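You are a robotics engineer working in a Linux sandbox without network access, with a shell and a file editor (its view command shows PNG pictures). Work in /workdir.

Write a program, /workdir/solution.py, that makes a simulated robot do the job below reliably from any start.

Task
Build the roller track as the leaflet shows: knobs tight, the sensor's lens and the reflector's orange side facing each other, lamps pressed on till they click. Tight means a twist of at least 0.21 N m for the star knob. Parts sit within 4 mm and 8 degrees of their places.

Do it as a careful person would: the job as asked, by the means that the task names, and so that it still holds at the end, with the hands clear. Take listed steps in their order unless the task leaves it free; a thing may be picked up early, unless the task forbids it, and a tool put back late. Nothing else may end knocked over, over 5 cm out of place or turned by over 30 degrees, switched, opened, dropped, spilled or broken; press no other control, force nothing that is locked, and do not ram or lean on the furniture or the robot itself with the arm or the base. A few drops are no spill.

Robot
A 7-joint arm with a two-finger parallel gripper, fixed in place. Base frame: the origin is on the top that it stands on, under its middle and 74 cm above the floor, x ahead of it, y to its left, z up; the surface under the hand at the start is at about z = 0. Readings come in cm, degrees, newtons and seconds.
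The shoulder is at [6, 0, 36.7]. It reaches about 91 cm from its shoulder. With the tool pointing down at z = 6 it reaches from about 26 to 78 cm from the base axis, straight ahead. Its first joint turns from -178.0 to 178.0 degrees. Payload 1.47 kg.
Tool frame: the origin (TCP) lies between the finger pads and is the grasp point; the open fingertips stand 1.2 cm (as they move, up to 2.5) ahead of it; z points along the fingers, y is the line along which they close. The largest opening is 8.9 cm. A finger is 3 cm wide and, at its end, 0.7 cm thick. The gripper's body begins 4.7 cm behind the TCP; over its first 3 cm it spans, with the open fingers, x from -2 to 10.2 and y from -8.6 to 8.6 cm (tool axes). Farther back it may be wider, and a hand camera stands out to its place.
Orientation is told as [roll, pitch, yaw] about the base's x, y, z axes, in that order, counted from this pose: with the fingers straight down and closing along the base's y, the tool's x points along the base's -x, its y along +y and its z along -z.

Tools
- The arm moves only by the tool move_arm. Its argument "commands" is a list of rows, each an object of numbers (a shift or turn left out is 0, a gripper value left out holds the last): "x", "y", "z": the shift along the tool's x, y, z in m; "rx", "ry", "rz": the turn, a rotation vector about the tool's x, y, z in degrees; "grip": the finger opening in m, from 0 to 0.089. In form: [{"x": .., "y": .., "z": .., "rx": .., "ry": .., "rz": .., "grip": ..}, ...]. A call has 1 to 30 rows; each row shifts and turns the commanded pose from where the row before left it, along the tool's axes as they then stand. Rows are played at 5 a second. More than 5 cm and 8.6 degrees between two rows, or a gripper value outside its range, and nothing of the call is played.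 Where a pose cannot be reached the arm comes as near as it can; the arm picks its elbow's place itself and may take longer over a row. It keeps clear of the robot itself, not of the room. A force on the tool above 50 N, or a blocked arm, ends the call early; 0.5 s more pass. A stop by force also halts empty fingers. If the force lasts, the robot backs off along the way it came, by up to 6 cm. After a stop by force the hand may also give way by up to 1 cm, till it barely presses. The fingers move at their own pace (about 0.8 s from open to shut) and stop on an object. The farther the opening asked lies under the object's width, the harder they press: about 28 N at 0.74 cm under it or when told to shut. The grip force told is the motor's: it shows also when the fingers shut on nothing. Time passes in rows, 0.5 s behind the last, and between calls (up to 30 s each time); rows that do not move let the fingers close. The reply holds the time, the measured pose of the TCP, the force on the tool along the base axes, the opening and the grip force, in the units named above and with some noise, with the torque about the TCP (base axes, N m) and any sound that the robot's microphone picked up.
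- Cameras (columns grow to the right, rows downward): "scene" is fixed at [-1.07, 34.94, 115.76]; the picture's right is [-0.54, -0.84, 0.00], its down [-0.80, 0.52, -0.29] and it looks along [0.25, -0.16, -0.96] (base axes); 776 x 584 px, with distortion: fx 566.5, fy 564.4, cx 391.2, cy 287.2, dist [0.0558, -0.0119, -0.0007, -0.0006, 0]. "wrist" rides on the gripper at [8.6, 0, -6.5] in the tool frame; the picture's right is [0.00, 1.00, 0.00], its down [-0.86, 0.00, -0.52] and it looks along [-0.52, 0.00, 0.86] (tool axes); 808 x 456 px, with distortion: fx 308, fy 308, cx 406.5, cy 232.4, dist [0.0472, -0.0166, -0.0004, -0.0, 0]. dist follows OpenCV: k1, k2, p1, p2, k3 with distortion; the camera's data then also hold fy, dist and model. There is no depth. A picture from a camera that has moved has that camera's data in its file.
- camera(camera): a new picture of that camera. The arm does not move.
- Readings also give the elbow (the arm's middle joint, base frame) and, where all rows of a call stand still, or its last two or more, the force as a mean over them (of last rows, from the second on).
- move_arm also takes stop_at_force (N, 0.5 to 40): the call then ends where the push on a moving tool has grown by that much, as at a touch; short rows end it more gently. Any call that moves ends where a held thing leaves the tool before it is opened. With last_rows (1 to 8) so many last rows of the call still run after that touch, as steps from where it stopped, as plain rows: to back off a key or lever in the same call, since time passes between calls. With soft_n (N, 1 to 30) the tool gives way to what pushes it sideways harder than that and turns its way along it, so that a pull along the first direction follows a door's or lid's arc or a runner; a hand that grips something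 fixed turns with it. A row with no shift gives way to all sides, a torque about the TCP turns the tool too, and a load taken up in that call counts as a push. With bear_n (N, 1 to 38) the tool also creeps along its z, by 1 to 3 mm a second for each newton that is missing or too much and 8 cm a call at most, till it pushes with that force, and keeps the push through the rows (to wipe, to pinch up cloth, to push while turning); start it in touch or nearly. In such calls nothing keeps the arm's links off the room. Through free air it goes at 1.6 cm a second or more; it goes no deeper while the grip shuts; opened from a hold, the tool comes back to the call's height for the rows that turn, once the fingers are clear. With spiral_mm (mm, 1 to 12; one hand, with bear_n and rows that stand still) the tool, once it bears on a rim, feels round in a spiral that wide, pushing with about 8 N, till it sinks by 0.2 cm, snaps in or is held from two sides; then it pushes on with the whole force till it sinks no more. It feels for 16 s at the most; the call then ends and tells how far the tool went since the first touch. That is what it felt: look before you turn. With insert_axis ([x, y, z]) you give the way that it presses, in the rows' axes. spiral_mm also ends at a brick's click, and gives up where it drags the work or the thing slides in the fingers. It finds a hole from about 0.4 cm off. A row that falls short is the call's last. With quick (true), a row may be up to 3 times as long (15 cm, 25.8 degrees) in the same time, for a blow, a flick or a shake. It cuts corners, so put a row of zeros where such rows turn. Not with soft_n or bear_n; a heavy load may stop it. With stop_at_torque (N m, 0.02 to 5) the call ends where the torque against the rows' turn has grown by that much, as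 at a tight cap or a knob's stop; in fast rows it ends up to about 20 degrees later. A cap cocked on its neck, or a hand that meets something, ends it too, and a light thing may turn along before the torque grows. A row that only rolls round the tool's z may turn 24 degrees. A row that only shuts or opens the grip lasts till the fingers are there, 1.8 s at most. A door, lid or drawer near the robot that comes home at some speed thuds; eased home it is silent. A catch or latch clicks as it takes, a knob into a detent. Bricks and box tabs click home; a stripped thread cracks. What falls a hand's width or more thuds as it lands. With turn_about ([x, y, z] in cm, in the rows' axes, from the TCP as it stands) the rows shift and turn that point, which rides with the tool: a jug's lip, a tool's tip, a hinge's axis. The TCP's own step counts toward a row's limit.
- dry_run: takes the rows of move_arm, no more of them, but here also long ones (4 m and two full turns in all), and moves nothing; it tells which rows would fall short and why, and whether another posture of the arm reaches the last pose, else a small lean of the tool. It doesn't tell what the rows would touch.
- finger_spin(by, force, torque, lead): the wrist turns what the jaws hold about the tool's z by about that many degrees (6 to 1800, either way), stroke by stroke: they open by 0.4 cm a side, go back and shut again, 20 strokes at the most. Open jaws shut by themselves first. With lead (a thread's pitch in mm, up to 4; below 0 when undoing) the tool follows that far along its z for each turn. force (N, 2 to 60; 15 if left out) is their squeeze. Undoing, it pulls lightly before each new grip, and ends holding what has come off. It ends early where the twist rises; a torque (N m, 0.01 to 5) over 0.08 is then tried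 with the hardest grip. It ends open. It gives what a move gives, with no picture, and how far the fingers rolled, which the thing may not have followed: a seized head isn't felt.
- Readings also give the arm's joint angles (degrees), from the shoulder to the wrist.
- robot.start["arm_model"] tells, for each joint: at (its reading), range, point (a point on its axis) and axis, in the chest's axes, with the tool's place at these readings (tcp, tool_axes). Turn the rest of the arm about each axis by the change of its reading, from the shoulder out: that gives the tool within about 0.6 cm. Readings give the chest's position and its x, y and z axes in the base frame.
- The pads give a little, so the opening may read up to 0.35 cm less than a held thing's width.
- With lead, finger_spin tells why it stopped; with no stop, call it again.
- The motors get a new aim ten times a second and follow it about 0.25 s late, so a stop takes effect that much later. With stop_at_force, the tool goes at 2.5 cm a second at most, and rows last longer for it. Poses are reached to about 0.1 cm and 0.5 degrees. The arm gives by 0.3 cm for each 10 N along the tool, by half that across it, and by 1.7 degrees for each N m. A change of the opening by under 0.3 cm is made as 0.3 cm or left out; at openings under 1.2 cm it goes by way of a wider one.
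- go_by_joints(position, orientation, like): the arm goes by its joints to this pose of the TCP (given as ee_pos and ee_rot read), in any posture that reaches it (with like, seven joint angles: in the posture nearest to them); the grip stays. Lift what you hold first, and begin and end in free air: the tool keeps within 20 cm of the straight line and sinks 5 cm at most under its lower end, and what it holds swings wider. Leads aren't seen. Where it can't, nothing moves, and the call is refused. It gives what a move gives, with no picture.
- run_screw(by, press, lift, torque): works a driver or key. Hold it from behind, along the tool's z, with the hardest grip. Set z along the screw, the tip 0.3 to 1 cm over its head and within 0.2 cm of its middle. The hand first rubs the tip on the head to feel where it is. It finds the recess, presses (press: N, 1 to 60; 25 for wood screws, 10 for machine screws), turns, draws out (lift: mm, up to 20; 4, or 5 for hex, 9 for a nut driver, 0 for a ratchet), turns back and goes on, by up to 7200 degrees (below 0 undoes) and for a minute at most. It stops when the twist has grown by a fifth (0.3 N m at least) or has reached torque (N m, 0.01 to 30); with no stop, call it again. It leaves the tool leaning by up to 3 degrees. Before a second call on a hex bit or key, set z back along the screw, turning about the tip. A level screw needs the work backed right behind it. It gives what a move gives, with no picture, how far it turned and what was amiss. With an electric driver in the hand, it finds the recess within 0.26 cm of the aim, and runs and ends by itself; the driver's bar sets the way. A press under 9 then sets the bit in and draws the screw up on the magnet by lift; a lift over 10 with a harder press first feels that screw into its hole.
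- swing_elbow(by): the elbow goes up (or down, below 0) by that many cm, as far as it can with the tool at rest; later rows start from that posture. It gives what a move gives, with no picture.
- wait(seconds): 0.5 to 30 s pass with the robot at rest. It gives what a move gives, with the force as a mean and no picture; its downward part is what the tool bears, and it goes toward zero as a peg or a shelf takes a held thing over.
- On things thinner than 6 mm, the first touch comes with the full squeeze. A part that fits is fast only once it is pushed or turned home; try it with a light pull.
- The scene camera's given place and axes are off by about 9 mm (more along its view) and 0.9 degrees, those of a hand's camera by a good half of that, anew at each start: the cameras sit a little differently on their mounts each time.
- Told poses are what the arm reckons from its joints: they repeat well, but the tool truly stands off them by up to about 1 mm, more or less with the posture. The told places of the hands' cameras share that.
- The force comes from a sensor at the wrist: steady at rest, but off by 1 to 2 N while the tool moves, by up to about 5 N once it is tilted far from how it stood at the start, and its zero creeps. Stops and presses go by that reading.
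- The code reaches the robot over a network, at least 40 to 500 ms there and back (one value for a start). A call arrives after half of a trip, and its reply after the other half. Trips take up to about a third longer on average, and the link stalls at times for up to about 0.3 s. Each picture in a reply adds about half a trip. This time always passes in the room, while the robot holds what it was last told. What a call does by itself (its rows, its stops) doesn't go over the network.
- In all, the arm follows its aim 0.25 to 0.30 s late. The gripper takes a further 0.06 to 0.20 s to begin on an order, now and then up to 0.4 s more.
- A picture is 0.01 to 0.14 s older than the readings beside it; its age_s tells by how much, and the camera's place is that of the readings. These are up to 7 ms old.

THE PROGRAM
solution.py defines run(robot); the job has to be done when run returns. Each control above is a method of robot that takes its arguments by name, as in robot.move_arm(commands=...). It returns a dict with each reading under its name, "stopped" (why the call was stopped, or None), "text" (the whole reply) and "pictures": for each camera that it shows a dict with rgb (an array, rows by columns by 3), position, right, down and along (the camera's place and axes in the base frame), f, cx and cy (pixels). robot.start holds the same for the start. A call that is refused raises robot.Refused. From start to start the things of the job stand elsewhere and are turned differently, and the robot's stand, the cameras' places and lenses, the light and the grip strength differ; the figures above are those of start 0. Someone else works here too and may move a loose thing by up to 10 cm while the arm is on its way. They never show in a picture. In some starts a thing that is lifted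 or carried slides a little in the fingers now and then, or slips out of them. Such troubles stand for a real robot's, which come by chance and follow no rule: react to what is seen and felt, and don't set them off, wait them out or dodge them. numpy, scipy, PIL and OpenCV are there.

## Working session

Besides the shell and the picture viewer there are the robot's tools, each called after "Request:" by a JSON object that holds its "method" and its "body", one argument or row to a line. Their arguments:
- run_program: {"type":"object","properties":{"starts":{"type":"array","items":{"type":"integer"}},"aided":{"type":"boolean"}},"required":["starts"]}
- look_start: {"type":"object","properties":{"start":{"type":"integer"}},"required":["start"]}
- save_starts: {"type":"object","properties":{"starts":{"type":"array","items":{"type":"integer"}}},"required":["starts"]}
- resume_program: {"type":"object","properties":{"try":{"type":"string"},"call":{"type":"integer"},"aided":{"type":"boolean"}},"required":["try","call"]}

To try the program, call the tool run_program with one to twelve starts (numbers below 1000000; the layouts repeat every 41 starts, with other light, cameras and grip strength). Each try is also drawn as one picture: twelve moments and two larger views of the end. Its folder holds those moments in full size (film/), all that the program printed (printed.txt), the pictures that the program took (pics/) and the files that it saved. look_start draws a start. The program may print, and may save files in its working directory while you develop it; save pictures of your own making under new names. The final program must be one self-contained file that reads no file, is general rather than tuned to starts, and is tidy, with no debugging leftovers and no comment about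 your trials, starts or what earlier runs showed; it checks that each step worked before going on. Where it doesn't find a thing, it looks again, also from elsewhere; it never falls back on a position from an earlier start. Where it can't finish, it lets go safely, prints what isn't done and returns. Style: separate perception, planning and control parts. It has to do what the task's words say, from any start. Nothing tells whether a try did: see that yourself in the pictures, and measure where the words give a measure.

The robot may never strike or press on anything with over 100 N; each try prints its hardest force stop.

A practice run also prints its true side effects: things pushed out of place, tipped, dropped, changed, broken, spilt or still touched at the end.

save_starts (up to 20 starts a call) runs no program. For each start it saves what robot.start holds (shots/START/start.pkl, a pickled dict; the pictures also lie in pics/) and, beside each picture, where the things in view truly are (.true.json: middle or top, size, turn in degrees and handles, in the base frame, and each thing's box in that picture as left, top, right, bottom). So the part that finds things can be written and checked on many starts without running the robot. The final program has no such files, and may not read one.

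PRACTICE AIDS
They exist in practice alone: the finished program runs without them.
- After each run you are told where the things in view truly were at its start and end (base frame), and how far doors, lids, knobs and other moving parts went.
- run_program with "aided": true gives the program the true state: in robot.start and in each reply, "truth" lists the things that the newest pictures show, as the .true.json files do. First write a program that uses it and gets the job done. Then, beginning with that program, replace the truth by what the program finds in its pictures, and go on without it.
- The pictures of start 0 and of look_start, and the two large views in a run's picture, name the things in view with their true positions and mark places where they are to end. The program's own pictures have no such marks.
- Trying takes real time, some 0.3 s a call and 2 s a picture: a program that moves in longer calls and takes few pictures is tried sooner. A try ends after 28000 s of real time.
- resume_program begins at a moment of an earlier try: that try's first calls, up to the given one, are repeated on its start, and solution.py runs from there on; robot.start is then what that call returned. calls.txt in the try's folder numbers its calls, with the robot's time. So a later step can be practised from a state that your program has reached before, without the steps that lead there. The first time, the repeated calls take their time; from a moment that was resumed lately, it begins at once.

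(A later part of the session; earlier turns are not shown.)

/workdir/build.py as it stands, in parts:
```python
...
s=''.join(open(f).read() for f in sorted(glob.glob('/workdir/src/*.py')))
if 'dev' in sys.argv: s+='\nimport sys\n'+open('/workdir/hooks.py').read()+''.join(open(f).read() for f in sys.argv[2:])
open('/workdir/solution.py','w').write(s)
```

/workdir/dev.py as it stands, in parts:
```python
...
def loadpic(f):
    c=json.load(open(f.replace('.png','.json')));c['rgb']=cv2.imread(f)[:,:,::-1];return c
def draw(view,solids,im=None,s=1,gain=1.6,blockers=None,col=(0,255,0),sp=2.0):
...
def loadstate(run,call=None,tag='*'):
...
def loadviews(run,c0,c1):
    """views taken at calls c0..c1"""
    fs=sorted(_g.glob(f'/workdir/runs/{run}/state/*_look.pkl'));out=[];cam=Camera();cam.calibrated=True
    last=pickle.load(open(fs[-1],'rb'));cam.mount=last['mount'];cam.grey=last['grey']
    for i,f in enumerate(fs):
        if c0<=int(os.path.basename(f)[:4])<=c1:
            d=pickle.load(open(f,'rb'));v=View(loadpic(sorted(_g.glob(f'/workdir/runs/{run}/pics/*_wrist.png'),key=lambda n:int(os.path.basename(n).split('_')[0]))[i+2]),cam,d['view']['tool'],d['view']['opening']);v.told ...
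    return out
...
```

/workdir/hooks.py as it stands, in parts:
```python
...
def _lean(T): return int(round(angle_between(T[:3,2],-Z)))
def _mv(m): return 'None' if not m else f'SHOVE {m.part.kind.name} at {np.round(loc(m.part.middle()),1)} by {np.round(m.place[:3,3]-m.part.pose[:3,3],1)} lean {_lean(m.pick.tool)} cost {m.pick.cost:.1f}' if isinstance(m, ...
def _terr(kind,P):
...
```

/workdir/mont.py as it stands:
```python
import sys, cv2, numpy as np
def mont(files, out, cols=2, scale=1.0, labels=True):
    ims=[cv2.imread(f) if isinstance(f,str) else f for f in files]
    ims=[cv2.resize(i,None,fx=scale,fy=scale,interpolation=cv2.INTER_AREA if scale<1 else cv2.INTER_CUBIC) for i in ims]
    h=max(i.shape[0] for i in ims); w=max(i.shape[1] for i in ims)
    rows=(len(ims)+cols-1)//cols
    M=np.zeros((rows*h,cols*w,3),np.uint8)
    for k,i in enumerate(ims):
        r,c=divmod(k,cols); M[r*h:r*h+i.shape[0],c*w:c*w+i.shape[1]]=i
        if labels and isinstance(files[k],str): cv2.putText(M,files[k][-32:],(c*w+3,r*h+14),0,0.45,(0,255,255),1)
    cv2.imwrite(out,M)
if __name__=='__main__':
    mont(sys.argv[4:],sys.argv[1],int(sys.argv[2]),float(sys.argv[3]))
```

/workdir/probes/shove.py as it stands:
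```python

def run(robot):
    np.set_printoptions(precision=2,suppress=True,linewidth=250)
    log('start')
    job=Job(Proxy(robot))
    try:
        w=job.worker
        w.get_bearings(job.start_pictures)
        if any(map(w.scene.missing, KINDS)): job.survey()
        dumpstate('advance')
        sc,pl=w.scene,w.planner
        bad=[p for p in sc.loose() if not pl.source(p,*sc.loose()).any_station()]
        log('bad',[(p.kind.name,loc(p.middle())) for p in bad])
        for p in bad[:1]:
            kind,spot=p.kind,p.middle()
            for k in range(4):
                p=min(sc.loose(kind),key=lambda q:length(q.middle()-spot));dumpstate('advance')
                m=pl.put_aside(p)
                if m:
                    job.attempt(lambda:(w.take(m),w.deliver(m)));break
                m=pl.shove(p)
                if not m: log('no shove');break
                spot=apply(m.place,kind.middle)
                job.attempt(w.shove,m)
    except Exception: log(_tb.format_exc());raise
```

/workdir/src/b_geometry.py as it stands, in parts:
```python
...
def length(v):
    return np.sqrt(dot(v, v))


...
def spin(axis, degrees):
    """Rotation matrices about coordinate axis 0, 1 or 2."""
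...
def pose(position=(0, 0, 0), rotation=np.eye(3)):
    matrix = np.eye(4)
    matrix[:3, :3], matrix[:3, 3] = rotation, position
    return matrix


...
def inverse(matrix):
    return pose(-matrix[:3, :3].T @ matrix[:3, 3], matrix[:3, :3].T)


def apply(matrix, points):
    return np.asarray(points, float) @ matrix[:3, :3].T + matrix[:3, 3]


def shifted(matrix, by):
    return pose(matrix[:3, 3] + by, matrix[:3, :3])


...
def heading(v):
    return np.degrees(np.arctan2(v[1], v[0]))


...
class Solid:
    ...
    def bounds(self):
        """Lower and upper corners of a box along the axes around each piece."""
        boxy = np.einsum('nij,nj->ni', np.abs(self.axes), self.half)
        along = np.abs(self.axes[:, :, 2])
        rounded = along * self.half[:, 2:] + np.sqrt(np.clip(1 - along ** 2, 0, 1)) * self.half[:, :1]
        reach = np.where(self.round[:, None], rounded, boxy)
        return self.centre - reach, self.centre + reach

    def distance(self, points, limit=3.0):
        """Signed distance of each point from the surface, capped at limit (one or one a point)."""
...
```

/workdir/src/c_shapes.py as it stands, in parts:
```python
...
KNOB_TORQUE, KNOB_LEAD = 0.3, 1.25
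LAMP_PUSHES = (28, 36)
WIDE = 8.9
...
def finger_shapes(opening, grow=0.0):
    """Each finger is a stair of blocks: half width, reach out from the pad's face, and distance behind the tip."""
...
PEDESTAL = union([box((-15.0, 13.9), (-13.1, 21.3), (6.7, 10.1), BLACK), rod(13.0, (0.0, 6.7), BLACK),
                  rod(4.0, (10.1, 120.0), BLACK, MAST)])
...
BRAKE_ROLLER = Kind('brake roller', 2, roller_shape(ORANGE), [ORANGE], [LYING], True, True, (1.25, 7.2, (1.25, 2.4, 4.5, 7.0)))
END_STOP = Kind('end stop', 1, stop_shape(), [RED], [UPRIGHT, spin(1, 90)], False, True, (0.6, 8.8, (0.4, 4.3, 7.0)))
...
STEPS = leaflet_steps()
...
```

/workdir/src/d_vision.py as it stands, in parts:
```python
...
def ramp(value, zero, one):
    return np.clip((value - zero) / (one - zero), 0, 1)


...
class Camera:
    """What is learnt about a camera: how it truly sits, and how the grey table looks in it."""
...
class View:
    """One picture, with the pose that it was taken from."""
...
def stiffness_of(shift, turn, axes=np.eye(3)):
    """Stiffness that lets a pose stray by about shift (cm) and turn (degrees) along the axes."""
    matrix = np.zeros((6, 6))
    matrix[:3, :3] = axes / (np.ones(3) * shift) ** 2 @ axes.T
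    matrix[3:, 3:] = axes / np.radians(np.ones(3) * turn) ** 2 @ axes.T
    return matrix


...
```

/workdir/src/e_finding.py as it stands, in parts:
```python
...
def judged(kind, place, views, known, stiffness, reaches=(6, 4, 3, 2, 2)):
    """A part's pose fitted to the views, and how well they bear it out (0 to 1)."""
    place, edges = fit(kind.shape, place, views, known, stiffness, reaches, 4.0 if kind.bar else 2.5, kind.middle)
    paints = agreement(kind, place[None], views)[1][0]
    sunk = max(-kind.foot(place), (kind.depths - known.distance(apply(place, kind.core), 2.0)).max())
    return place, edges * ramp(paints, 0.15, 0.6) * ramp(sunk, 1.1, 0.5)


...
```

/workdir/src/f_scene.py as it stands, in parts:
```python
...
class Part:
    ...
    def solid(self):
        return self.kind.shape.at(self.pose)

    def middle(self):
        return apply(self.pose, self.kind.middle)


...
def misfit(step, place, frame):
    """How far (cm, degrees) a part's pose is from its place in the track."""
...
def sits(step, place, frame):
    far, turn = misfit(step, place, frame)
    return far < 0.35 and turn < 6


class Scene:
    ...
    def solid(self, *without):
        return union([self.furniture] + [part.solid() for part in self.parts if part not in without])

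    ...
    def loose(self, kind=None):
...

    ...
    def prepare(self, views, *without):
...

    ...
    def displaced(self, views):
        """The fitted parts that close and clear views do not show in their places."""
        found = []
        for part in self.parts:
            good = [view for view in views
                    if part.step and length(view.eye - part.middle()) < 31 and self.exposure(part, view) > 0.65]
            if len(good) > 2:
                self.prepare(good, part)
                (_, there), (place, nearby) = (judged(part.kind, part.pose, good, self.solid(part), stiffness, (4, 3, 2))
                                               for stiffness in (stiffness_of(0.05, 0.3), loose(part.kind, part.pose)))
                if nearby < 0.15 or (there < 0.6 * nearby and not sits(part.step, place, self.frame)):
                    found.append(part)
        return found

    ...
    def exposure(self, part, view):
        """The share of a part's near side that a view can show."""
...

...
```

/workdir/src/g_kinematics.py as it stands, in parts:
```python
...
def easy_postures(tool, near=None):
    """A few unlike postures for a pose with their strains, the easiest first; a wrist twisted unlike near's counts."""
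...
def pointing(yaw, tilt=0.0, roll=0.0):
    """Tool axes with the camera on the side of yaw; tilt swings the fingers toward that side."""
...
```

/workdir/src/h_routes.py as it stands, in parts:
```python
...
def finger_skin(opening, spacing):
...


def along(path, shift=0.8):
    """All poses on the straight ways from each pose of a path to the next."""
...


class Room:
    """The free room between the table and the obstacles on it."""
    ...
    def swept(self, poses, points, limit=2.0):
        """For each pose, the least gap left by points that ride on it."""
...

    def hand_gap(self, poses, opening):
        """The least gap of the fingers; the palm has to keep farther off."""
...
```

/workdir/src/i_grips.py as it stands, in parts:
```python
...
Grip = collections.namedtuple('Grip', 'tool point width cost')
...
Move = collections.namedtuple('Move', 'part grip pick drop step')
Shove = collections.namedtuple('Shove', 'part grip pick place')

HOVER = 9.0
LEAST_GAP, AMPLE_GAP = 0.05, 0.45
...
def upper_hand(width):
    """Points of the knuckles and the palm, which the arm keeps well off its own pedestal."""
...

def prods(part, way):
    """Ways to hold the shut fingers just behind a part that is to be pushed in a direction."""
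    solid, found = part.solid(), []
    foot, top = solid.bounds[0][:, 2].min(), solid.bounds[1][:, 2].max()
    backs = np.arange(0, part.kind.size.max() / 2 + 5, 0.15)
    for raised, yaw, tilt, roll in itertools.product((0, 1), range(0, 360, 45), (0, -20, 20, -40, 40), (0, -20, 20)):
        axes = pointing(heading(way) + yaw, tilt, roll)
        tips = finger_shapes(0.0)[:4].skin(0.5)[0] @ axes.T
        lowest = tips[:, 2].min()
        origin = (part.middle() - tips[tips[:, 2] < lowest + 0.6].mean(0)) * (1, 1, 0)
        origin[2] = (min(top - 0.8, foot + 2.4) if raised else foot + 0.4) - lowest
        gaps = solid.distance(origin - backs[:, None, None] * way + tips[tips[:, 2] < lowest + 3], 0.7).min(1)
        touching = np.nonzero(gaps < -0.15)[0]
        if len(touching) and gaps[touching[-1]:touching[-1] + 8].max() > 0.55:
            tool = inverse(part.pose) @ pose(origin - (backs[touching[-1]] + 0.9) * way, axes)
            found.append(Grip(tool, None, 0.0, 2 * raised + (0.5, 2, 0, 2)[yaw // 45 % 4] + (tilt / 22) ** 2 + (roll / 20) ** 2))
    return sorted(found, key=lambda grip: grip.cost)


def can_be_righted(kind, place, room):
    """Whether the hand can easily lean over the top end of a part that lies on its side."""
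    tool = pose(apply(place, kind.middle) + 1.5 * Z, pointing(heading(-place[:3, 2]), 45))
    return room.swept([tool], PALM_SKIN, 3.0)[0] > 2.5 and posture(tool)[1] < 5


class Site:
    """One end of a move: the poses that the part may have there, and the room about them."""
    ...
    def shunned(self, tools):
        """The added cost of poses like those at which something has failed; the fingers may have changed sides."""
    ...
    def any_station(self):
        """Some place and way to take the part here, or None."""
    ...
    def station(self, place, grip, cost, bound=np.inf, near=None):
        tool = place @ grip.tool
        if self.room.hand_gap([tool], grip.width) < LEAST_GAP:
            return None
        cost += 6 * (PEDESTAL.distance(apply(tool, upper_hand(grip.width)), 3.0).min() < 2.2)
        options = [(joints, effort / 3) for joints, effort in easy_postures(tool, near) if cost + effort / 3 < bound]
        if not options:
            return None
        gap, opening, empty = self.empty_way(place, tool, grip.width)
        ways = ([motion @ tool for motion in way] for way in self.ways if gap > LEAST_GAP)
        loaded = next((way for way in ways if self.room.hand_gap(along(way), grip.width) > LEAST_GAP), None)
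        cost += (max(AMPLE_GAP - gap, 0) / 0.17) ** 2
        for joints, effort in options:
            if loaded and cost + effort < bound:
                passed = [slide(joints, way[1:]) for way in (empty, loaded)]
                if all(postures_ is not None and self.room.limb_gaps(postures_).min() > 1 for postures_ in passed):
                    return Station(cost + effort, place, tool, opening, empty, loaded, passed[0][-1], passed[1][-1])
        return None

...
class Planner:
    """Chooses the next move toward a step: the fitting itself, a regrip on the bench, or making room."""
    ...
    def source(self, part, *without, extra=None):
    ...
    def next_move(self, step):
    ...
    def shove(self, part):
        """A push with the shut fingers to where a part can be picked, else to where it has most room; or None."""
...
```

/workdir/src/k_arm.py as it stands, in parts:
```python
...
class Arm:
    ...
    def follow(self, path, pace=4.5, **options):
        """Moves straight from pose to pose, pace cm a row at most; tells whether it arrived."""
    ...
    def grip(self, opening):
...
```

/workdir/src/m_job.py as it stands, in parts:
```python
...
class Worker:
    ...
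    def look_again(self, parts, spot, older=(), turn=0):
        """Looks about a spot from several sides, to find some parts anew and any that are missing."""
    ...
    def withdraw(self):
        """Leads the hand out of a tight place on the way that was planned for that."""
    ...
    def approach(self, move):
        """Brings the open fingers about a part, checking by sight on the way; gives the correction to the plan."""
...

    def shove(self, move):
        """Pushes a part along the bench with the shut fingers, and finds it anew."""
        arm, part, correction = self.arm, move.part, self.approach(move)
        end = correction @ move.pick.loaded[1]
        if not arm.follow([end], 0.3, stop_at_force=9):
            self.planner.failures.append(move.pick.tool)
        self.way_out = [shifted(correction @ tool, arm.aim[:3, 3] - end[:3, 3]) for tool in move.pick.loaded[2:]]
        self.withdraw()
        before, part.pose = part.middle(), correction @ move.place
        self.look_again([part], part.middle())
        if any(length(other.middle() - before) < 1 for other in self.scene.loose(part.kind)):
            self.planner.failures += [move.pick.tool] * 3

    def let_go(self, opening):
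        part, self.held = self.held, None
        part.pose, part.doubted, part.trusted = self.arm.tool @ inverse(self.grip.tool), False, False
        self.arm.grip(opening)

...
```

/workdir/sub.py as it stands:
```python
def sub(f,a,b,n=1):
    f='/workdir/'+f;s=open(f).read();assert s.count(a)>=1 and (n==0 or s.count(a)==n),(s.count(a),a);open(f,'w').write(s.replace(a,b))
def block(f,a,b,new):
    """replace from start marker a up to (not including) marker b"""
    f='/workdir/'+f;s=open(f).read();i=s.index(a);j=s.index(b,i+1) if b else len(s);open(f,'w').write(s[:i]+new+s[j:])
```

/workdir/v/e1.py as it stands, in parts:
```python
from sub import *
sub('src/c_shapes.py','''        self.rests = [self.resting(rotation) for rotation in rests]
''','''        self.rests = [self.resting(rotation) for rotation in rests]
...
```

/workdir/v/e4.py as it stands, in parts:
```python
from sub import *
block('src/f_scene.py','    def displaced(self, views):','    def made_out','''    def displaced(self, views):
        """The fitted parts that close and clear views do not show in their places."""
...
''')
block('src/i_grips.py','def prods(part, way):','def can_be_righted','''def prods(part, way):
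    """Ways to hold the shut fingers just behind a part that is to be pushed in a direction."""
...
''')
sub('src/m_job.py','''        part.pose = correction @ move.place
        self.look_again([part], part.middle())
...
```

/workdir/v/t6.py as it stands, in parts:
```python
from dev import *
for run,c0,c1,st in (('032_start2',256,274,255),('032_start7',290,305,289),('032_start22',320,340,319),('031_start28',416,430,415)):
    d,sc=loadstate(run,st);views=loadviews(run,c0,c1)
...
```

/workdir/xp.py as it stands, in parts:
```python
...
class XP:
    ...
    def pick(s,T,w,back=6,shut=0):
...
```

View /workdir/v/a.png

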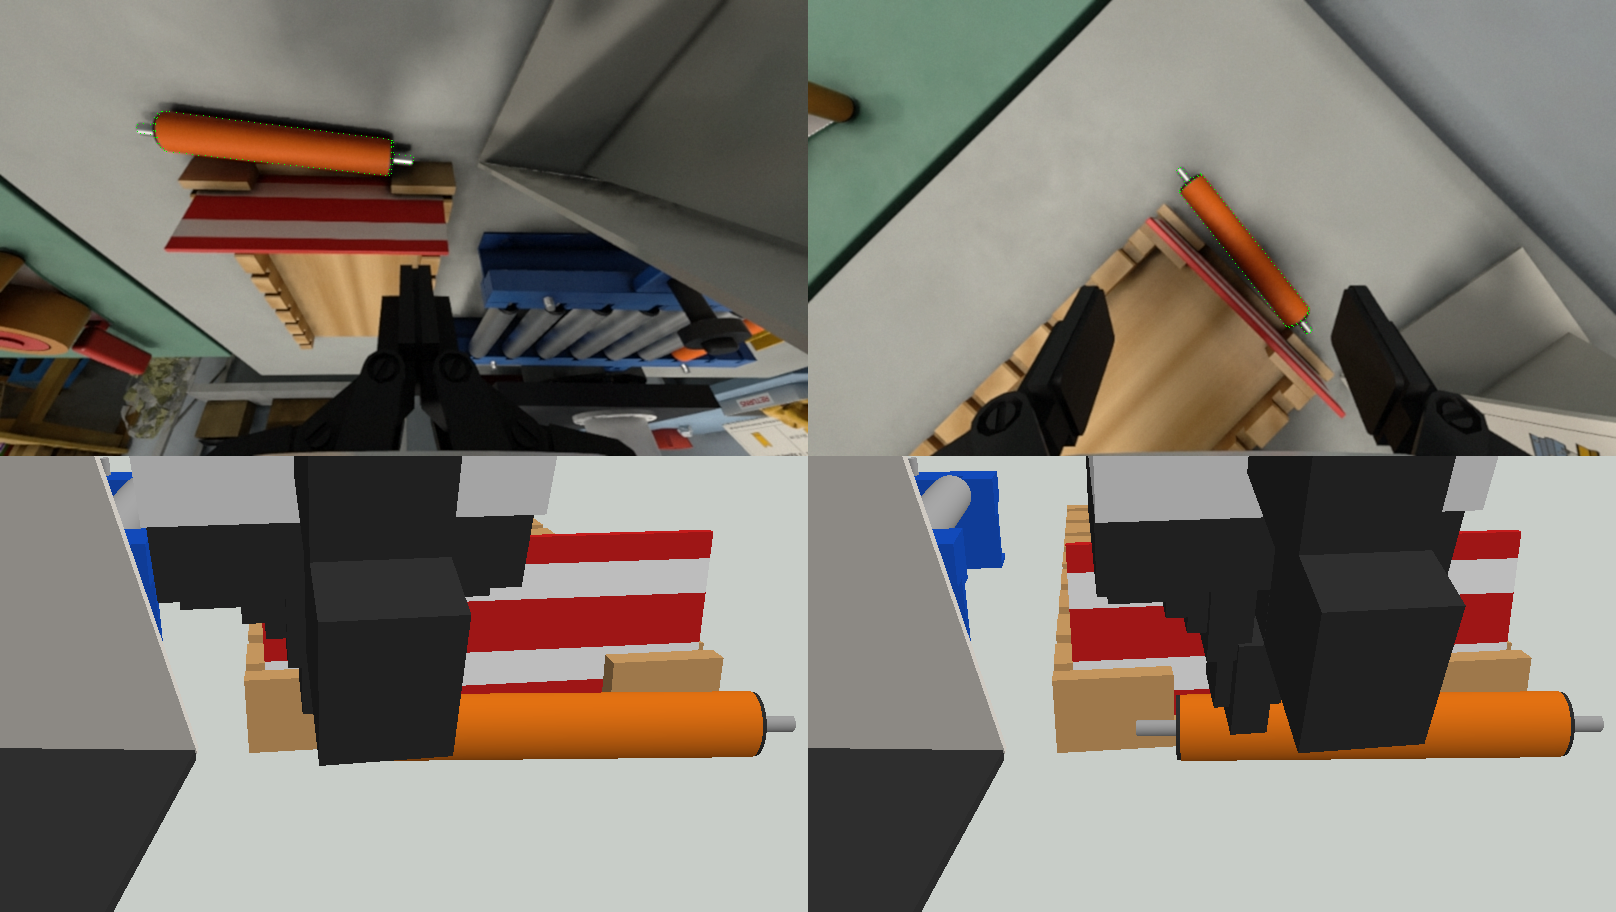

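```bash
cd /workdir && cat > v/t7.py <<'E'
from dev import *
p=loadpic('/workdir/start0/pics/000_scene.png');v=View(p,Camera())
a=draw(v,[PEDESTAL],gain=2.2,s=2,sp=4)
views=loadviews('032_start19',86,101)
b=draw(views[0],[PEDESTAL],gain=2.2,sp=4);c=draw(views[2],[PEDESTAL],gain=2.2,sp=4)
cv2.imwrite('v/a.png',np.hstack([cv2.resize(a,(1212,912)),np.vstack([b,c])]))
for run,c0,c1,st in (('032_start2',256,274,255),('031_start28',416,430,415),('032_start7',290,305,289)):
    d,sc=loadstate(run,st);views=loadviews(run,c0,c1)
    part,=[p for p in sc.parts if p.kind is END_STOP];part.step=STEPS[8];part.pose=sc.frame@STEPS[8].place
    good=[view for view in views if length(view.eye - part.middle()) < 31 and sc.exposure(part, view) > 0.65];sc.prepare(good,part)
    for stiff in (stiffness_of(0.05, 0.3), loose(part.kind, part.pose)):
      for reaches in ((2,2),(4,3,2)):
        pl,s=judged(part.kind, part.pose, good, sc.solid(part), stiff, reaches);print(run,len(good),reaches,round(s,2),np.array(misfit(part.step,pl,sc.frame)))
E
./py v/t7.py
```

```text
032_start2 5 (2, 2) 0.18 [0.01 0.13]
032_start2 5 (4, 3, 2) 0.18 [0.01 0.12]
032_start2 5 (2, 2) 0.18 [0.06 0.8 ]
032_start2 5 (4, 3, 2) 0.19 [0.18 1.56]
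031_start28 4 (2, 2) 0.07 [0.01 0.06]
031_start28 4 (4, 3, 2) 0.07 [0.01 0.05]
031_start28 4 (2, 2) 0.07 [0.05 1.02]
031_start28 4 (4, 3, 2) 0.08 [0.07 1.59]
032_start7 5 (2, 2) 0.83 [0.06 0.16]
032_start7 5 (4, 3, 2) 0.83 [0.06 0.16]
032_start7 5 (2, 2) 0.84 [0.2  0.19]
032_start7 5 (4, 3, 2) 0.84 [0.2  0.18]
```

View /workdir/v/a.png

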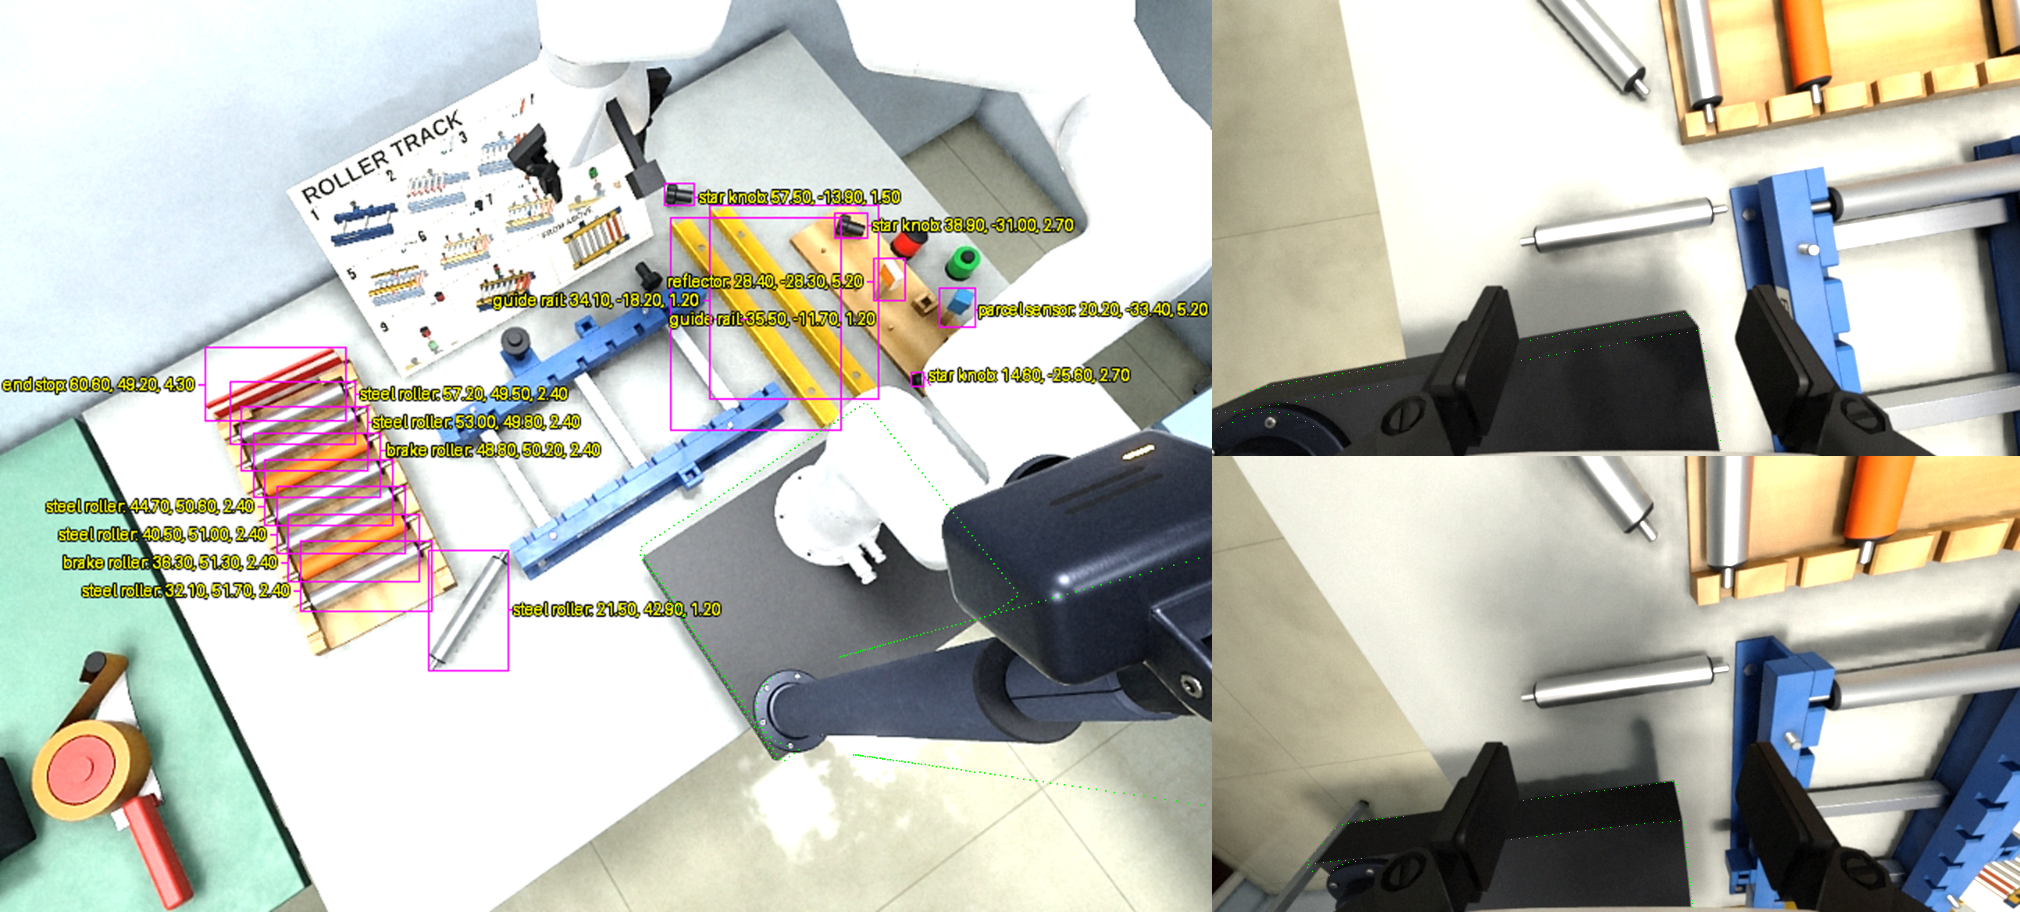

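```bash
cd /workdir && cat > v/e5.py <<'E'
from sub import *
block('src/f_scene.py','''                (_, there), (place, nearby)''','''                    found.append(part)''','''                (_, there), (place, nearby) = (judged(part.kind, part.pose, good, self.solid(part), stiffness, (4, 3, 2))
                                               for stiffness in (stiffness_of(0.05, 0.3), loose(part.kind, part.pose)))
                if nearby < 0.28 or (there < 0.6 * nearby and not sits(part.step, place, self.frame)):
''')
sub('src/i_grips.py','''6 * (PEDESTAL.distance(apply(tool, upper_hand(grip.width)), 3.0).min() < 2.2)''','''8 * ramp(PEDESTAL.distance(apply(tool, upper_hand(grip.width)), 3.0).min(), 2.2, -0.5)''')
block('src/i_grips.py','def prods(part, way):','def can_be_righted','''def prods(part, way):
    """Ways to hold the shut fingers just behind a part that is to be pushed in a direction."""
    solid, found = part.solid(), []
    foot, top = solid.bounds[0][:, 2].min(), solid.bounds[1][:, 2].max()
    reach = ((part.middle() - apply(part.pose, part.kind.points)) @ way).max()
    backs, skin = np.arange(max(reach - 4, 0), reach + 4, 0.2), finger_shapes(0.0)[:4].skin(0.6)[0]
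    for yaw, tilt, roll in itertools.product(range(0, 360, 45), (0, -20, 20, -40, 40), (0, -20, 20)):
        axes = pointing(heading(way) + yaw, tilt, roll)
        tips = skin @ axes.T
        lowest = tips[:, 2].min()
        tips = tips[tips[:, 2] < lowest + 2]
        for raised, aside in itertools.product((0, 1), (0,) if yaw % 90 else (0, -0.9, 0.9)):
            origin = (part.middle() - tips[tips[:, 2] < lowest + 0.6].mean(0)) * (1, 1, 0) + aside * np.cross(Z, way)
            origin[2] = (min(top - 0.8, foot + 2.4) if raised else foot + 0.4) - lowest
            gaps = solid.distance(origin - backs[:, None, None] * way + tips, 0.7).min(1)
            last = np.append(-1, np.nonzero(gaps < -0.1)[0])[-1]
            if last >= 0 and gaps[last:last + 6].max() > 0.55:
                cost = 2 * raised + abs(aside) + (0.5, 2, 0, 2)[yaw // 45 % 4] + (tilt / 22) ** 2 + (roll / 20) ** 2
                found.append(Grip(inverse(part.pose) @ pose(origin - (backs[last] + 0.9) * way, axes), None, 0.0, cost))
    return sorted(found, key=lambda grip: grip.cost)


''')
E
./py v/e5.py; ./py v/t5.py; ./py v/t6.py; cat > v/t8.py <<'E'
from dev import *
for run in ('031_start1','031_start4','031_start6','031_start12','032_start2','032_start7','032_start22'):
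    d,sc=loadstate(run,None,'look');c=d['call'];views=loadviews(run,c-18,c)[-5:];out=[]
    for part in sc.parts:
        good=[view for view in views if length(view.eye - part.middle()) < 31 and sc.exposure(part, view) > 0.65]
        if len(good)>2:
            sc.prepare(good,part);r=[judged(part.kind, part.pose, good, sc.solid(part), s,(4,3,2)) for s in (stiffness_of(0.05, 0.3), loose(part.kind, part.pose))]
            out.append(f'{part.step.name[:3]}{part.step.name[-1]} {r[0][1]:.2f}/{r[1][1]:.2f}'.replace('0.','.')+('' if sits(part.step,r[1][0],sc.frame) else '!'))
    print(run,*out)
E
./py v/t8.py
```

```text
4.886200189590454
[22.51 36.72  1.26] [0.11 0.99 0.  ]
032_start2 5 ['end stop']
032_start7 5 []
032_start22 5 []
031_start28 5 ['end stop']
[[ 1.   -0.   -0.   10.67]
 [-0.   -0.98 -0.17 28.21]
 [ 0.    0.17 -0.98  2.97]
 [ 0.    0.    0.    1.  ]] 5.527934692619688
031_start1 farl .83/.86 neal .70/.71 rol7 .70/.74 rol3 .67/.66 rol2 .66/.72 rol4 .71/.70 rol5 .71/.70 rol6 .80/.81 sta3 .39/.41 sta2 .35/.38 sta1 .31/.34 refr .48/.54
031_start4 neal .83/.82 farl .84/.84 rol7 .85/.85 rol4 .77/.77 rol3 .79/.79 rol2 .80/.81 rol6 .89/.89 rol5 .85/.84 refr .65/.64 sta1 .38/.44
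031_start6 farl .88/.88 neal .76/.76 rol7 .79/.81 rol3 .76/.76 rol4 .73/.75 rol6 .86/.86 rol5 .85/.85 grep .38/.44 refr .53/.53 sta2 .36/.43 rol2 .84/.84
031_start12 farl .85/.85 neal .73/.72 rol7 .80/.80 rol2 .81/.82 rol4 .73/.73 rol3 .70/.70 rol6 .84/.83 rol5 .80/.80 refr .57/.56 sta2 .30/.39
032_start2 rol7 .86/.84 rol5 .70/.72 rol6 .82/.83 farl .84/.85 neal .79/.80 grep .39/.46 senr .66/.67 sta2 .30/.33 sta3 .37/.43 rol2 .77/.77 rol4 .71/.71 rol3 .71/.72 refr .54/.54
032_start7 neal .82/.81 farl .88/.88 rol7 .83/.83 rol4 .78/.79 rol5 .80/.80 rol6 .87/.87 grep .40/.47 senr .67/.68 sta2 .37/.39 refr .64/.63 rol2 .73/.77 rol3 .79/.79
032_start22 rol7 .85/.85 rol5 .81/.81 rol6 .83/.83 rol2 .73/.73 rol3 .75/.75 rol4 .70/.70 refr .62/.64 sta2 .27/.37 farl .86/.87 neal .73/.73 senr .51/.55Traceback (most recent call last):
  File "/workdir/v/t5.py", line 7, in <module>
    for T in m.pick.loaded: print(apply(F,T[:3,3]),T[:3,2],T[:3,1])
             ^^^^^^
AttributeError: 'NoneType' object has no attribute 'pick'
```

```bash
cd /workdir && ./py - <<'E'
from sub import *
sub('src/f_scene.py','''        """The fitted parts that close and clear views do not show in their places."""
        found = []
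        for part in self.parts:
            good = [view for view in views
                    if part.step and length(view.eye - part.middle()) < 31 and self.exposure(part, view) > 0.65]
''','''        """The fitted parts that close and clear views do not show in their places; a tight knob stays where it is."""
        found = []
        for part in (part for part in self.parts if part.step and part.step.fixing != 'screwed'):
            good = [view for view in views if length(view.eye - part.middle()) < 31 and self.exposure(part, view) > 0.65]
''')
E
cat > v/t9.py <<'E'
from dev import *
d,sc=loadstate('032_start19',320,'advance')
pl=Planner(sc);part=sc.loose(BRAKE_ROLLER)[0];kind=part.kind
obstacles=sc.obstacles(part);room,points=Room(obstacles),apply(part.pose,kind.points)
slack=min(room.gaps(points).min(),0)-.45;print('gap',room.gaps(points).min(), apply(inverse(sc.rack),apply(part.pose,[(0,0,-7.3),(0,0,7.3)])))
lengthwise=heading(part.pose[:3,2])
for turn in (0,-8,8,90,172,180,188,270):
    way=spin(2,lengthwise+turn)@X
    gaps=room.swept([pose(far*way) for far in np.arange(.5,10.1,.5)],points);free=.5*np.append(gaps>slack,False).argmin()
    G=prods(part,way);hg=np.array([room.hand_gap([part.pose@g.tool],0.0) for g in G])
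    print(turn,way,free,len(G),(hg>.05).sum(),hg.max() if len(G) else None)
    for g in [g for g,h in zip(G,hg) if h>.05][:5]:
        T=part.pose@g.tool;print('   ',T[:3,3],T[:3,2],T[:3,1],room.hand_gap([T],0.).round(2),room.hand_gap(along([T,shifted(T,3.6*way)]),0.).round(2),len(easy_postures(T)))
E
./py v/t9.py
```

```text
gap 0.12727134298571086 [[19.12 -4.91  1.26]
 [20.72  9.61  1.26]]
0 [0.11 0.99 0.  ] 10.0 58 0 -0.06824550712892113
-8 [0.25 0.97 0.  ] 10.0 38 0 -0.43831563100192894
8 [-0.03  1.    0.  ] 9.5 38 0 -0.002988889442467113
90 [-0.99  0.11  0.  ] 1.0 374 160 1.0
    [58.37 45.39  2.83] [ 0. -0. -1.] [0.11 0.99 0.  ] 0.59 -0.87 3
    [58.37 45.39  2.83] [ 0. -0. -1.] [-0.11 -0.99 -0.  ] 0.65 -0.4 3
    [57.96 45.28  3.21] [-0.04 -0.34 -0.94] [-0.99  0.11  0.  ] 0.23 -0.17 0
    [57.96 45.28  3.21] [-0.04 -0.34 -0.94] [ 0.99 -0.11 -0.  ] 0.25 -0.17 0
    [58.07 46.33  2.83] [ 0. -0. -1.] [ 0.99 -0.11 -0.  ] 0.05 -0.19 3
172 [-0.25 -0.97  0.  ] 0.5 38 20 1.0
    [56.65 56.32  2.83] [ 0. -0. -1.] [-0.25 -0.97 -0.  ] 0.65 -0.1 0
    [58.09 55.33  3.21] [-0.33  0.08 -0.94] [-0.25 -0.97 -0.  ] 0.65 0.65 0
    [58.09 55.33  3.21] [-0.33  0.08 -0.94] [0.25 0.97 0.  ] 0.65 0.65 0
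    [57.24 56.38  2.9 ] [-0.33  0.08 -0.94] [-0.91  0.23  0.34] 0.65 0.65 0
    [58.64 54.58  2.9 ] [-0.33  0.08 -0.94] [-0.91  0.23  0.34] 0.65 0.65 0
180 [-0.11 -0.99  0.  ] 2.0 58 29 0.6503115275294196
    [56.06 56.41  2.83] [ 0. -0. -1.] [-0.11 -0.99 -0.  ] 0.65 0.48 0
    [56.06 56.41  2.83] [ 0. -0. -1.] [0.11 0.99 0.  ] 0.07 -0.32 0
    [56.96 56.31  2.83] [ 0. -0. -1.] [-0.11 -0.99 -0.  ] 0.65 0.65 0
    [56.96 56.31  2.83] [ 0. -0. -1.] [0.11 0.99 0.  ] 0.65 0.58 0
    [56.66 56.74  2.9 ] [-0.34  0.04 -0.94] [-0.93  0.1   0.34] 0.65 0.65 0
188 [ 0.03 -1.    0.  ] 10.0 38 16 1.0
    [55.47 56.45  2.83] [ 0. -0. -1.] [ 0.03 -1.   -0.  ] 0.65 0.65 0
    [55.47 56.45  2.83] [ 0. -0. -1.] [-0.03  1.    0.  ] 0.19 0.17 0
    [55.32 56.44  3.21] [-0.34 -0.01 -0.94] [ 0.03 -1.   -0.  ] 0.65 0.06 0
    [55.32 56.44  3.21] [-0.34 -0.01 -0.94] [-0.03  1.    0.  ] 0.65 0.06 0
    [53.15 55.18  2.9 ] [ 0.34  0.01 -0.94] [0.94 0.03 0.34] 0.2 -0.48 3
270 [ 0.99 -0.11  0.  ] 10.0 374 0 -0.16248476606571918
```

```bash
cd /workdir && cat > v/e6.py <<'E'
from sub import *
block('src/i_grips.py','def prods(part, way):','def can_be_righted','''def prods(part, way):
    """Ways to hold the shut fingers just behind a part that is to be pushed in a direction, each with its run-up."""
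    solid, found = part.solid(), []
    foot, top = solid.bounds[0][:, 2].min(), solid.bounds[1][:, 2].max()
    reach = ((part.middle() - apply(part.pose, part.kind.points)) @ way).max()
    backs, skin = np.arange(reach + 4, max(reach - 4, 0), -0.2), finger_shapes(0.0)[:4].skin(0.5)[0]
    for yaw, tilt, roll in itertools.product(range(0, 360, 45), (0, -20, 20, -40, 40), (0, -20, 20)):
        axes = pointing(heading(way) + yaw, tilt, roll)
        tips = skin @ axes.T
        lowest = tips[:, 2].min()
        tips = tips[tips[:, 2] < lowest + 2.5]
        for raised, aside in itertools.product((0, 1), (0,) if yaw % 90 else (0, -0.7, 0.7, -1.4, 1.4)):
            origin = (part.middle() - tips[tips[:, 2] < lowest + 0.6].mean(0)) * (1, 1, 0) + aside * np.cross(Z, way)
            origin[2] = (min(top - 0.9, foot + 2.4) if raised else foot + 0.4) - lowest
            gaps = solid.distance(origin - backs[:, None, None] * way + tips, 0.7).min(1)
            start, contact = backs[np.argmax(gaps < 0.5)] + 0.2, backs[np.argmax(gaps < -0.12)]
            if gaps.min() < -0.12 and start - contact < 2.5:
                cost = 2 * raised + abs(aside) + (0.5, 2, 0, 2)[yaw // 45 % 4] + (tilt / 22) ** 2 + (roll / 20) ** 2
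                grip = Grip(inverse(part.pose) @ pose(origin - start * way, axes), None, 0.0, cost - 3 * gaps.min() ** 2)
                found.append((grip, start - contact))
    return sorted(found, key=lambda prod: prod[0].cost)


''')
block('src/i_grips.py','''            grips_ = prods(part, way)''','''                if found:''','''            ways_in = [(grip, run_up) for grip, run_up in (prods(part, way) if free >= 1.5 else [])
                       if room.hand_gap([part.pose @ grip.tool], 0.0) > LEAST_GAP]
            for far in {min(far, free) for far in (3, 6, 10)}:
                stations = ((grip, self.pushing_site(part, way, far + run_up).station(part.pose, grip, grip.cost))
                            for grip, run_up in ways_in)
                found = min(itertools.islice((pair for pair in stations if pair[1]), 4), key=lambda pair: pair[1].cost,
                            default=None)
''')
E
sed -n '/def shove(self, part)/,/def in_the_way/p' src/i_grips.py >/dev/null; ./py v/e6.py; cat > v/e7.py <<'E'
from sub import *
block('src/i_grips.py','    def shove(self, part):','    def in_the_way','''    def shove(self, part):
        """A push with the shut fingers to where a part can be picked, else to where it has most room; or None."""
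        kind, obstacles = part.kind, self.scene.obstacles(part)
        room, points = Room(obstacles), apply(part.pose, kind.points)
        slack = min(room.gaps(points).min(), 0) - 0.45
        lengthwise = heading(part.pose[:3, kind.size.argmax()])
        options = []
        for turn in (0, -8, 8, 90, 172, 180, 188, 270) if kind.bar else range(0, 360, 30):
            way = spin(2, lengthwise + turn) @ X
            gaps = room.swept([pose(far * way) for far in np.arange(0.5, 10.1, 0.5)], points)
            free = 0.5 * np.append(gaps > slack, False).argmin()
            behind = [prod for prod in (prods(part, way) if free >= 1.5 else [])
                      if room.hand_gap([part.pose @ prod[0].tool], 0.0) > LEAST_GAP]
            for far in {min(far, free) for far in (3, 6, 10)}:
                pushes = filter(None, (self.push(part, obstacles, way, far, *prod) for prod in behind))
                move = min(itertools.islice(pushes, 4), key=lambda push: push.pick.cost, default=None)
                if move:
                    spare = obstacles.distance(apply(move.place, kind.points[::5]) + 4 * Z, 6.0).mean()
                    options.append((move.pick.cost / 4 + far / 10 - spare, move))
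        moves = [move for _, move in sorted(options, key=lambda option: option[0])]
        return next((move for move in moves[:10] if self.source(Part(kind, move.place, 0), part).any_station()),
                    moves[0] if moves else None)

    def push(self, part, obstacles, way, far, grip, run_up):
        """The shove that moves a part so far with the fingers held in a given way, if the hand can make it."""
        back = pose((far + run_up - 0.8) * way)
        motion = [np.eye(4), pose((far + run_up) * way), back, shifted(back, HOVER * Z)]
        site = Site(part.kind, [part.pose], [0.0], obstacles, self.failures, [motion])
        station = site.station(part.pose, grip, grip.cost + site.shunned(part.pose @ grip.tool))
        return station and Shove(part, grip, station, shifted(part.pose, far * way))

''')
E
./py v/e7.py; ./py v/t5.py; cat v/shove.py
```

```text
13.50534987449646
[22.51 36.72  1.26] [0.11 0.99 0.  ]
[23.21 26.39  2.91] [-0.23 -0.25 -0.94] [-0.64 -0.68  0.34]
[23.09 30.58  2.91] [-0.23 -0.25 -0.94] [-0.64 -0.68  0.34]
[23.11 29.78  2.91] [-0.23 -0.25 -0.94] [-0.64 -0.68  0.34]
[23.11 29.78 11.91] [-0.23 -0.25 -0.94] [-0.64 -0.68  0.34]
[ -0.85  -0.26 -12.28] [ 3.54  3.77 -8.29]
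from dev import *
ims=[]
for a in sys.argv[1:]:
    n,name=a.split(':');sc=loadscene(n);pl=Planner(sc)
    for p in sc.loose():
        if p.kind.name.startswith(name) and not pl.source(p).any_station():
            t=time.time();mv=pl.shove(p);m=p.middle()
            print(n,p.kind.name,m,'t',round(time.time()-t),mv and (mv.place[:3,3]-p.pose[:3,3],round(mv.pick.cost,1),mv.pick.tool[:3,2],mv.pick.empty_joints.round(),bool(pl.source(Part(p.kind,mv.place,0),p).any_station())),flush=True)
            so=sc.solid()+((finger_shapes(0.)+PALM).at(mv.pick.tool) if mv else p.solid())
            ims+=[render(so,m+unit(np.r_[m[0]-6,m[1],0])*-20+(0,0,35),m+3*Z,(420,360),700),render(so,m+unit(np.r_[-m[1],m[0]-6,0])*35+(0,0,25),m+3*Z,(420,360),700)]
rows=[np.hstack(ims[i:i+4]+[np.zeros_like(ims[0])]*(4-len(ims[i:i+4]))) for i in range(0,len(ims),4)]
cv2.imwrite('v/a.png',np.vstack(rows))
```

```bash
cd /workdir && cat > v/e8.py <<'E'
from sub import *
sub('src/i_grips.py','''Shove = collections.namedtuple('Shove', 'part grip pick place')
''','''Prod = collections.namedtuple('Prod', 'tool cost run_up longest on_top')
Shove = collections.namedtuple('Shove', 'part pick place on_top')
''')
block('src/i_grips.py','def prods(part, way):','def can_be_righted','''def fingertips(axes):
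    """Points of the shut fingers' ends, turned to some axes, and the middle of the lowest ones' underside."""
    tips = finger_skin(0.0, 0.5) @ axes.T
    lowest = tips[:, 2].min()
    return tips[tips[:, 2] < lowest + 2.5], np.r_[tips[tips[:, 2] < lowest + 0.6, :2].mean(0), lowest]


def prods_from_behind(part, way):
    """Ways to hold the shut fingers just behind a part that is to be pushed in a direction."""
    solid = part.solid()
    foot, top = solid.bounds[0][:, 2].min(), solid.bounds[1][:, 2].max()
    reach = ((part.middle() - apply(part.pose, part.kind.points)) @ way).max()
    backs = np.arange(reach + 4, max(reach - 4, 0), -0.2)
    for yaw, tilt, roll in itertools.product(range(0, 360, 45), (0, -20, 20, -40, 40), (0, -20, 20)):
        axes = pointing(heading(way) + yaw, tilt, roll)
        tips, end = fingertips(axes)
        for raised, aside in itertools.product((0, 1), (0,) if yaw % 90 else (0, -0.7, 0.7, -1.4, 1.4)):
            origin = np.r_[part.middle()[:2], min(top - 0.9, foot + 2.4) if raised else foot + 0.4]
            origin += aside * np.cross(Z, way) - end
            gaps = solid.distance(origin - backs[:, None, None] * way + tips, 0.7).min(1)
            start, contact = backs[np.argmax(gaps < 0.5)] + 0.2, backs[np.argmax(gaps < -0.12)]
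            if gaps.min() < -0.12 and start - contact < 2.5:
                cost = 2 * raised + abs(aside) + (0.5, 4, 0, 4)[yaw // 45 % 4] + (tilt / 22) ** 2 + (roll / 20) ** 2
                yield Prod(pose(origin - start * way, axes), cost, start - contact, np.inf, False)


def prods_from_above(part, way):
    """Ways to set the shut fingertips on a lying part, to drag it along or to roll it by a short stroke."""
    kind, solid, heights = part.kind, part.solid(), np.arange(14, 0, -0.1)
    rolls = kind.round and abs(part.pose[:3, 2] @ way) < 0.7
    spots = (0, -5, 5) if kind.bar else (0,) if abs(part.pose[2, 2]) < 0.5 else ()
    for yaw, roll, at, back in itertools.product((0, 180), (0, -15, 15, -30, 30), spots, (1.1, 0.3) if rolls else (0,)):
        axes = pointing(heading(way) + yaw, 0, roll)
        tips, end = fingertips(axes)
        origin = (part.middle() + at * part.pose[:3, kind.size.argmax()] - back * way - end) * (1, 1, 0)
        gaps = solid.distance(origin + heights[:, None, None] * Z + tips, 0.7).min(1)
        cost = 1.5 + abs(at) / 4 + (roll / 20) ** 2 + rolls * (1.1 - back)
        yield Prod(pose(origin + heights[np.argmax(gaps < 0.5)] * Z, axes), cost, 0.5 + 3 * rolls,
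                   2 * (back + 1.1) if rolls else np.inf, True)


''')
sub('src/i_grips.py','''            behind = [prod for prod in (prods(part, way) if free >= 1.5 else [])
                      if room.hand_gap([part.pose @ prod[0].tool], 0.0) > LEAST_GAP]
            for far in {min(far, free) for far in (3, 6, 10)}:
                pushes = filter(None, (self.push(part, obstacles, way, far, *prod) for prod in behind))
''','''            prods = [*prods_from_behind(part, way), *prods_from_above(part, way)] if free >= 1.5 else []
            prods = sorted((prod for prod in prods if room.hand_gap([prod.tool], 0.0) > LEAST_GAP), key=lambda prod: prod.cost)
            for far in {min(far, free) for far in (3, 6, 10)}:
                pushes = filter(None, (self.push(part, obstacles, way, far, prod) for prod in prods))
''')
block('src/i_grips.py','    def push(self, part, obstacles','    def in_the_way','''    def push(self, part, obstacles, way, far, prod):
        """The shove that moves a part so far with the fingers held in a given way, if the hand can make it."""
        end = pose(min(far + prod.run_up, prod.longest) * way)
        back = shifted(end, 0.8 * (Z if prod.on_top else -way))
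        site = Site(part.kind, [part.pose], [0.0], obstacles, self.failures, [[np.eye(4), end, back, shifted(back, HOVER * Z)]])
        grip = Grip(inverse(part.pose) @ prod.tool, None, 0.0, prod.cost)
        station = site.station(part.pose, grip, prod.cost + site.shunned(prod.tool))
        return station and Shove(part, station, shifted(part.pose, far * way), prod.on_top)

''')
block('src/m_job.py','    def shove(self, move):','    def let_go','''    def shove(self, move):
        """Pushes or drags a part along the bench with the shut fingers, and finds it anew."""
        arm, part, correction = self.arm, move.part, self.approach(move)
        start, end, *way_out = (correction @ tool for tool in move.pick.loaded)
        if move.on_top:
            arm.push(DRAG_PUSH)
        limits = dict(bear_n=DRAG_PUSH, soft_n=12) if move.on_top else dict(stop_at_force=9)
        arm.follow([shifted(arm.aim, end[:3, 3] - start[:3, 3])], 0.3, **limits)
        self.way_out = [shifted(tool, arm.aim[:3, 3] - end[:3, 3]) for tool in way_out]
        self.withdraw()
        before, part.pose = part.middle(), correction @ move.place
        self.look_again([part], part.middle())
        if any(length(other.middle() - before) < 1 for other in self.scene.loose(part.kind)):
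            self.planner.failures += [move.pick.tool] * 3

''')
sub('src/c_shapes.py','LAMP_PUSHES = (28, 36)','LAMP_PUSHES, DRAG_PUSH = (28, 36), 5')
sub('hooks.py',"f'SHOVE {m.part","f'SHOVE top={m.on_top} {m.part")
E
./py v/e8.py; ./py v/t5.py; cat > v/t10.py <<'E'
from dev import *
d,sc=loadstate('032_start19',320,'advance')
pl=Planner(sc);part=sc.loose(BRAKE_ROLLER)[0]
for k in range(4):
    m=pl.next_move(STEPS[7]);print(type(m).__name__,m.pick.cost,m.pick.tool[:3,3],m.pick.tool[:3,2])
    if isinstance(m,Move): break
    by=m.pick.loaded[1][:3,3]-m.pick.loaded[0][:3,3];print(m.on_top,by,m.place[:3,3]-part.pose[:3,3])
    part.pose=shifted(part.pose,by/2) if m.on_top else m.place
E
./py v/t10.py
```

```text
15.631865978240967
[22.51 36.72  1.26] [0.11 0.99 0.  ]
[21.41 36.84  5.41] [ 0. -0. -1.] [-0.11 -0.99 -0.  ]
[25.79 36.36  5.41] [ 0. -0. -1.] [-0.11 -0.99 -0.  ]
[25.79 36.36  6.21] [ 0. -0. -1.] [-0.11 -0.99 -0.  ]
[25.79 36.36 15.21] [ 0. -0. -1.] [-0.11 -0.99 -0.  ]
[ 1.72 -2.65 -1.2 ] [5.72 0.45 1.2 ]
Shove 2.8529484788714674 [53.8  45.89  5.4 ] [ 0. -0. -1.]
True [ 4.37 -0.48  0.  ] [ 5.96 -0.65  0.  ]
Move 1.8157988844622488 [57.94 48.18  3.53] [-0.21  0.23 -0.95]
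```

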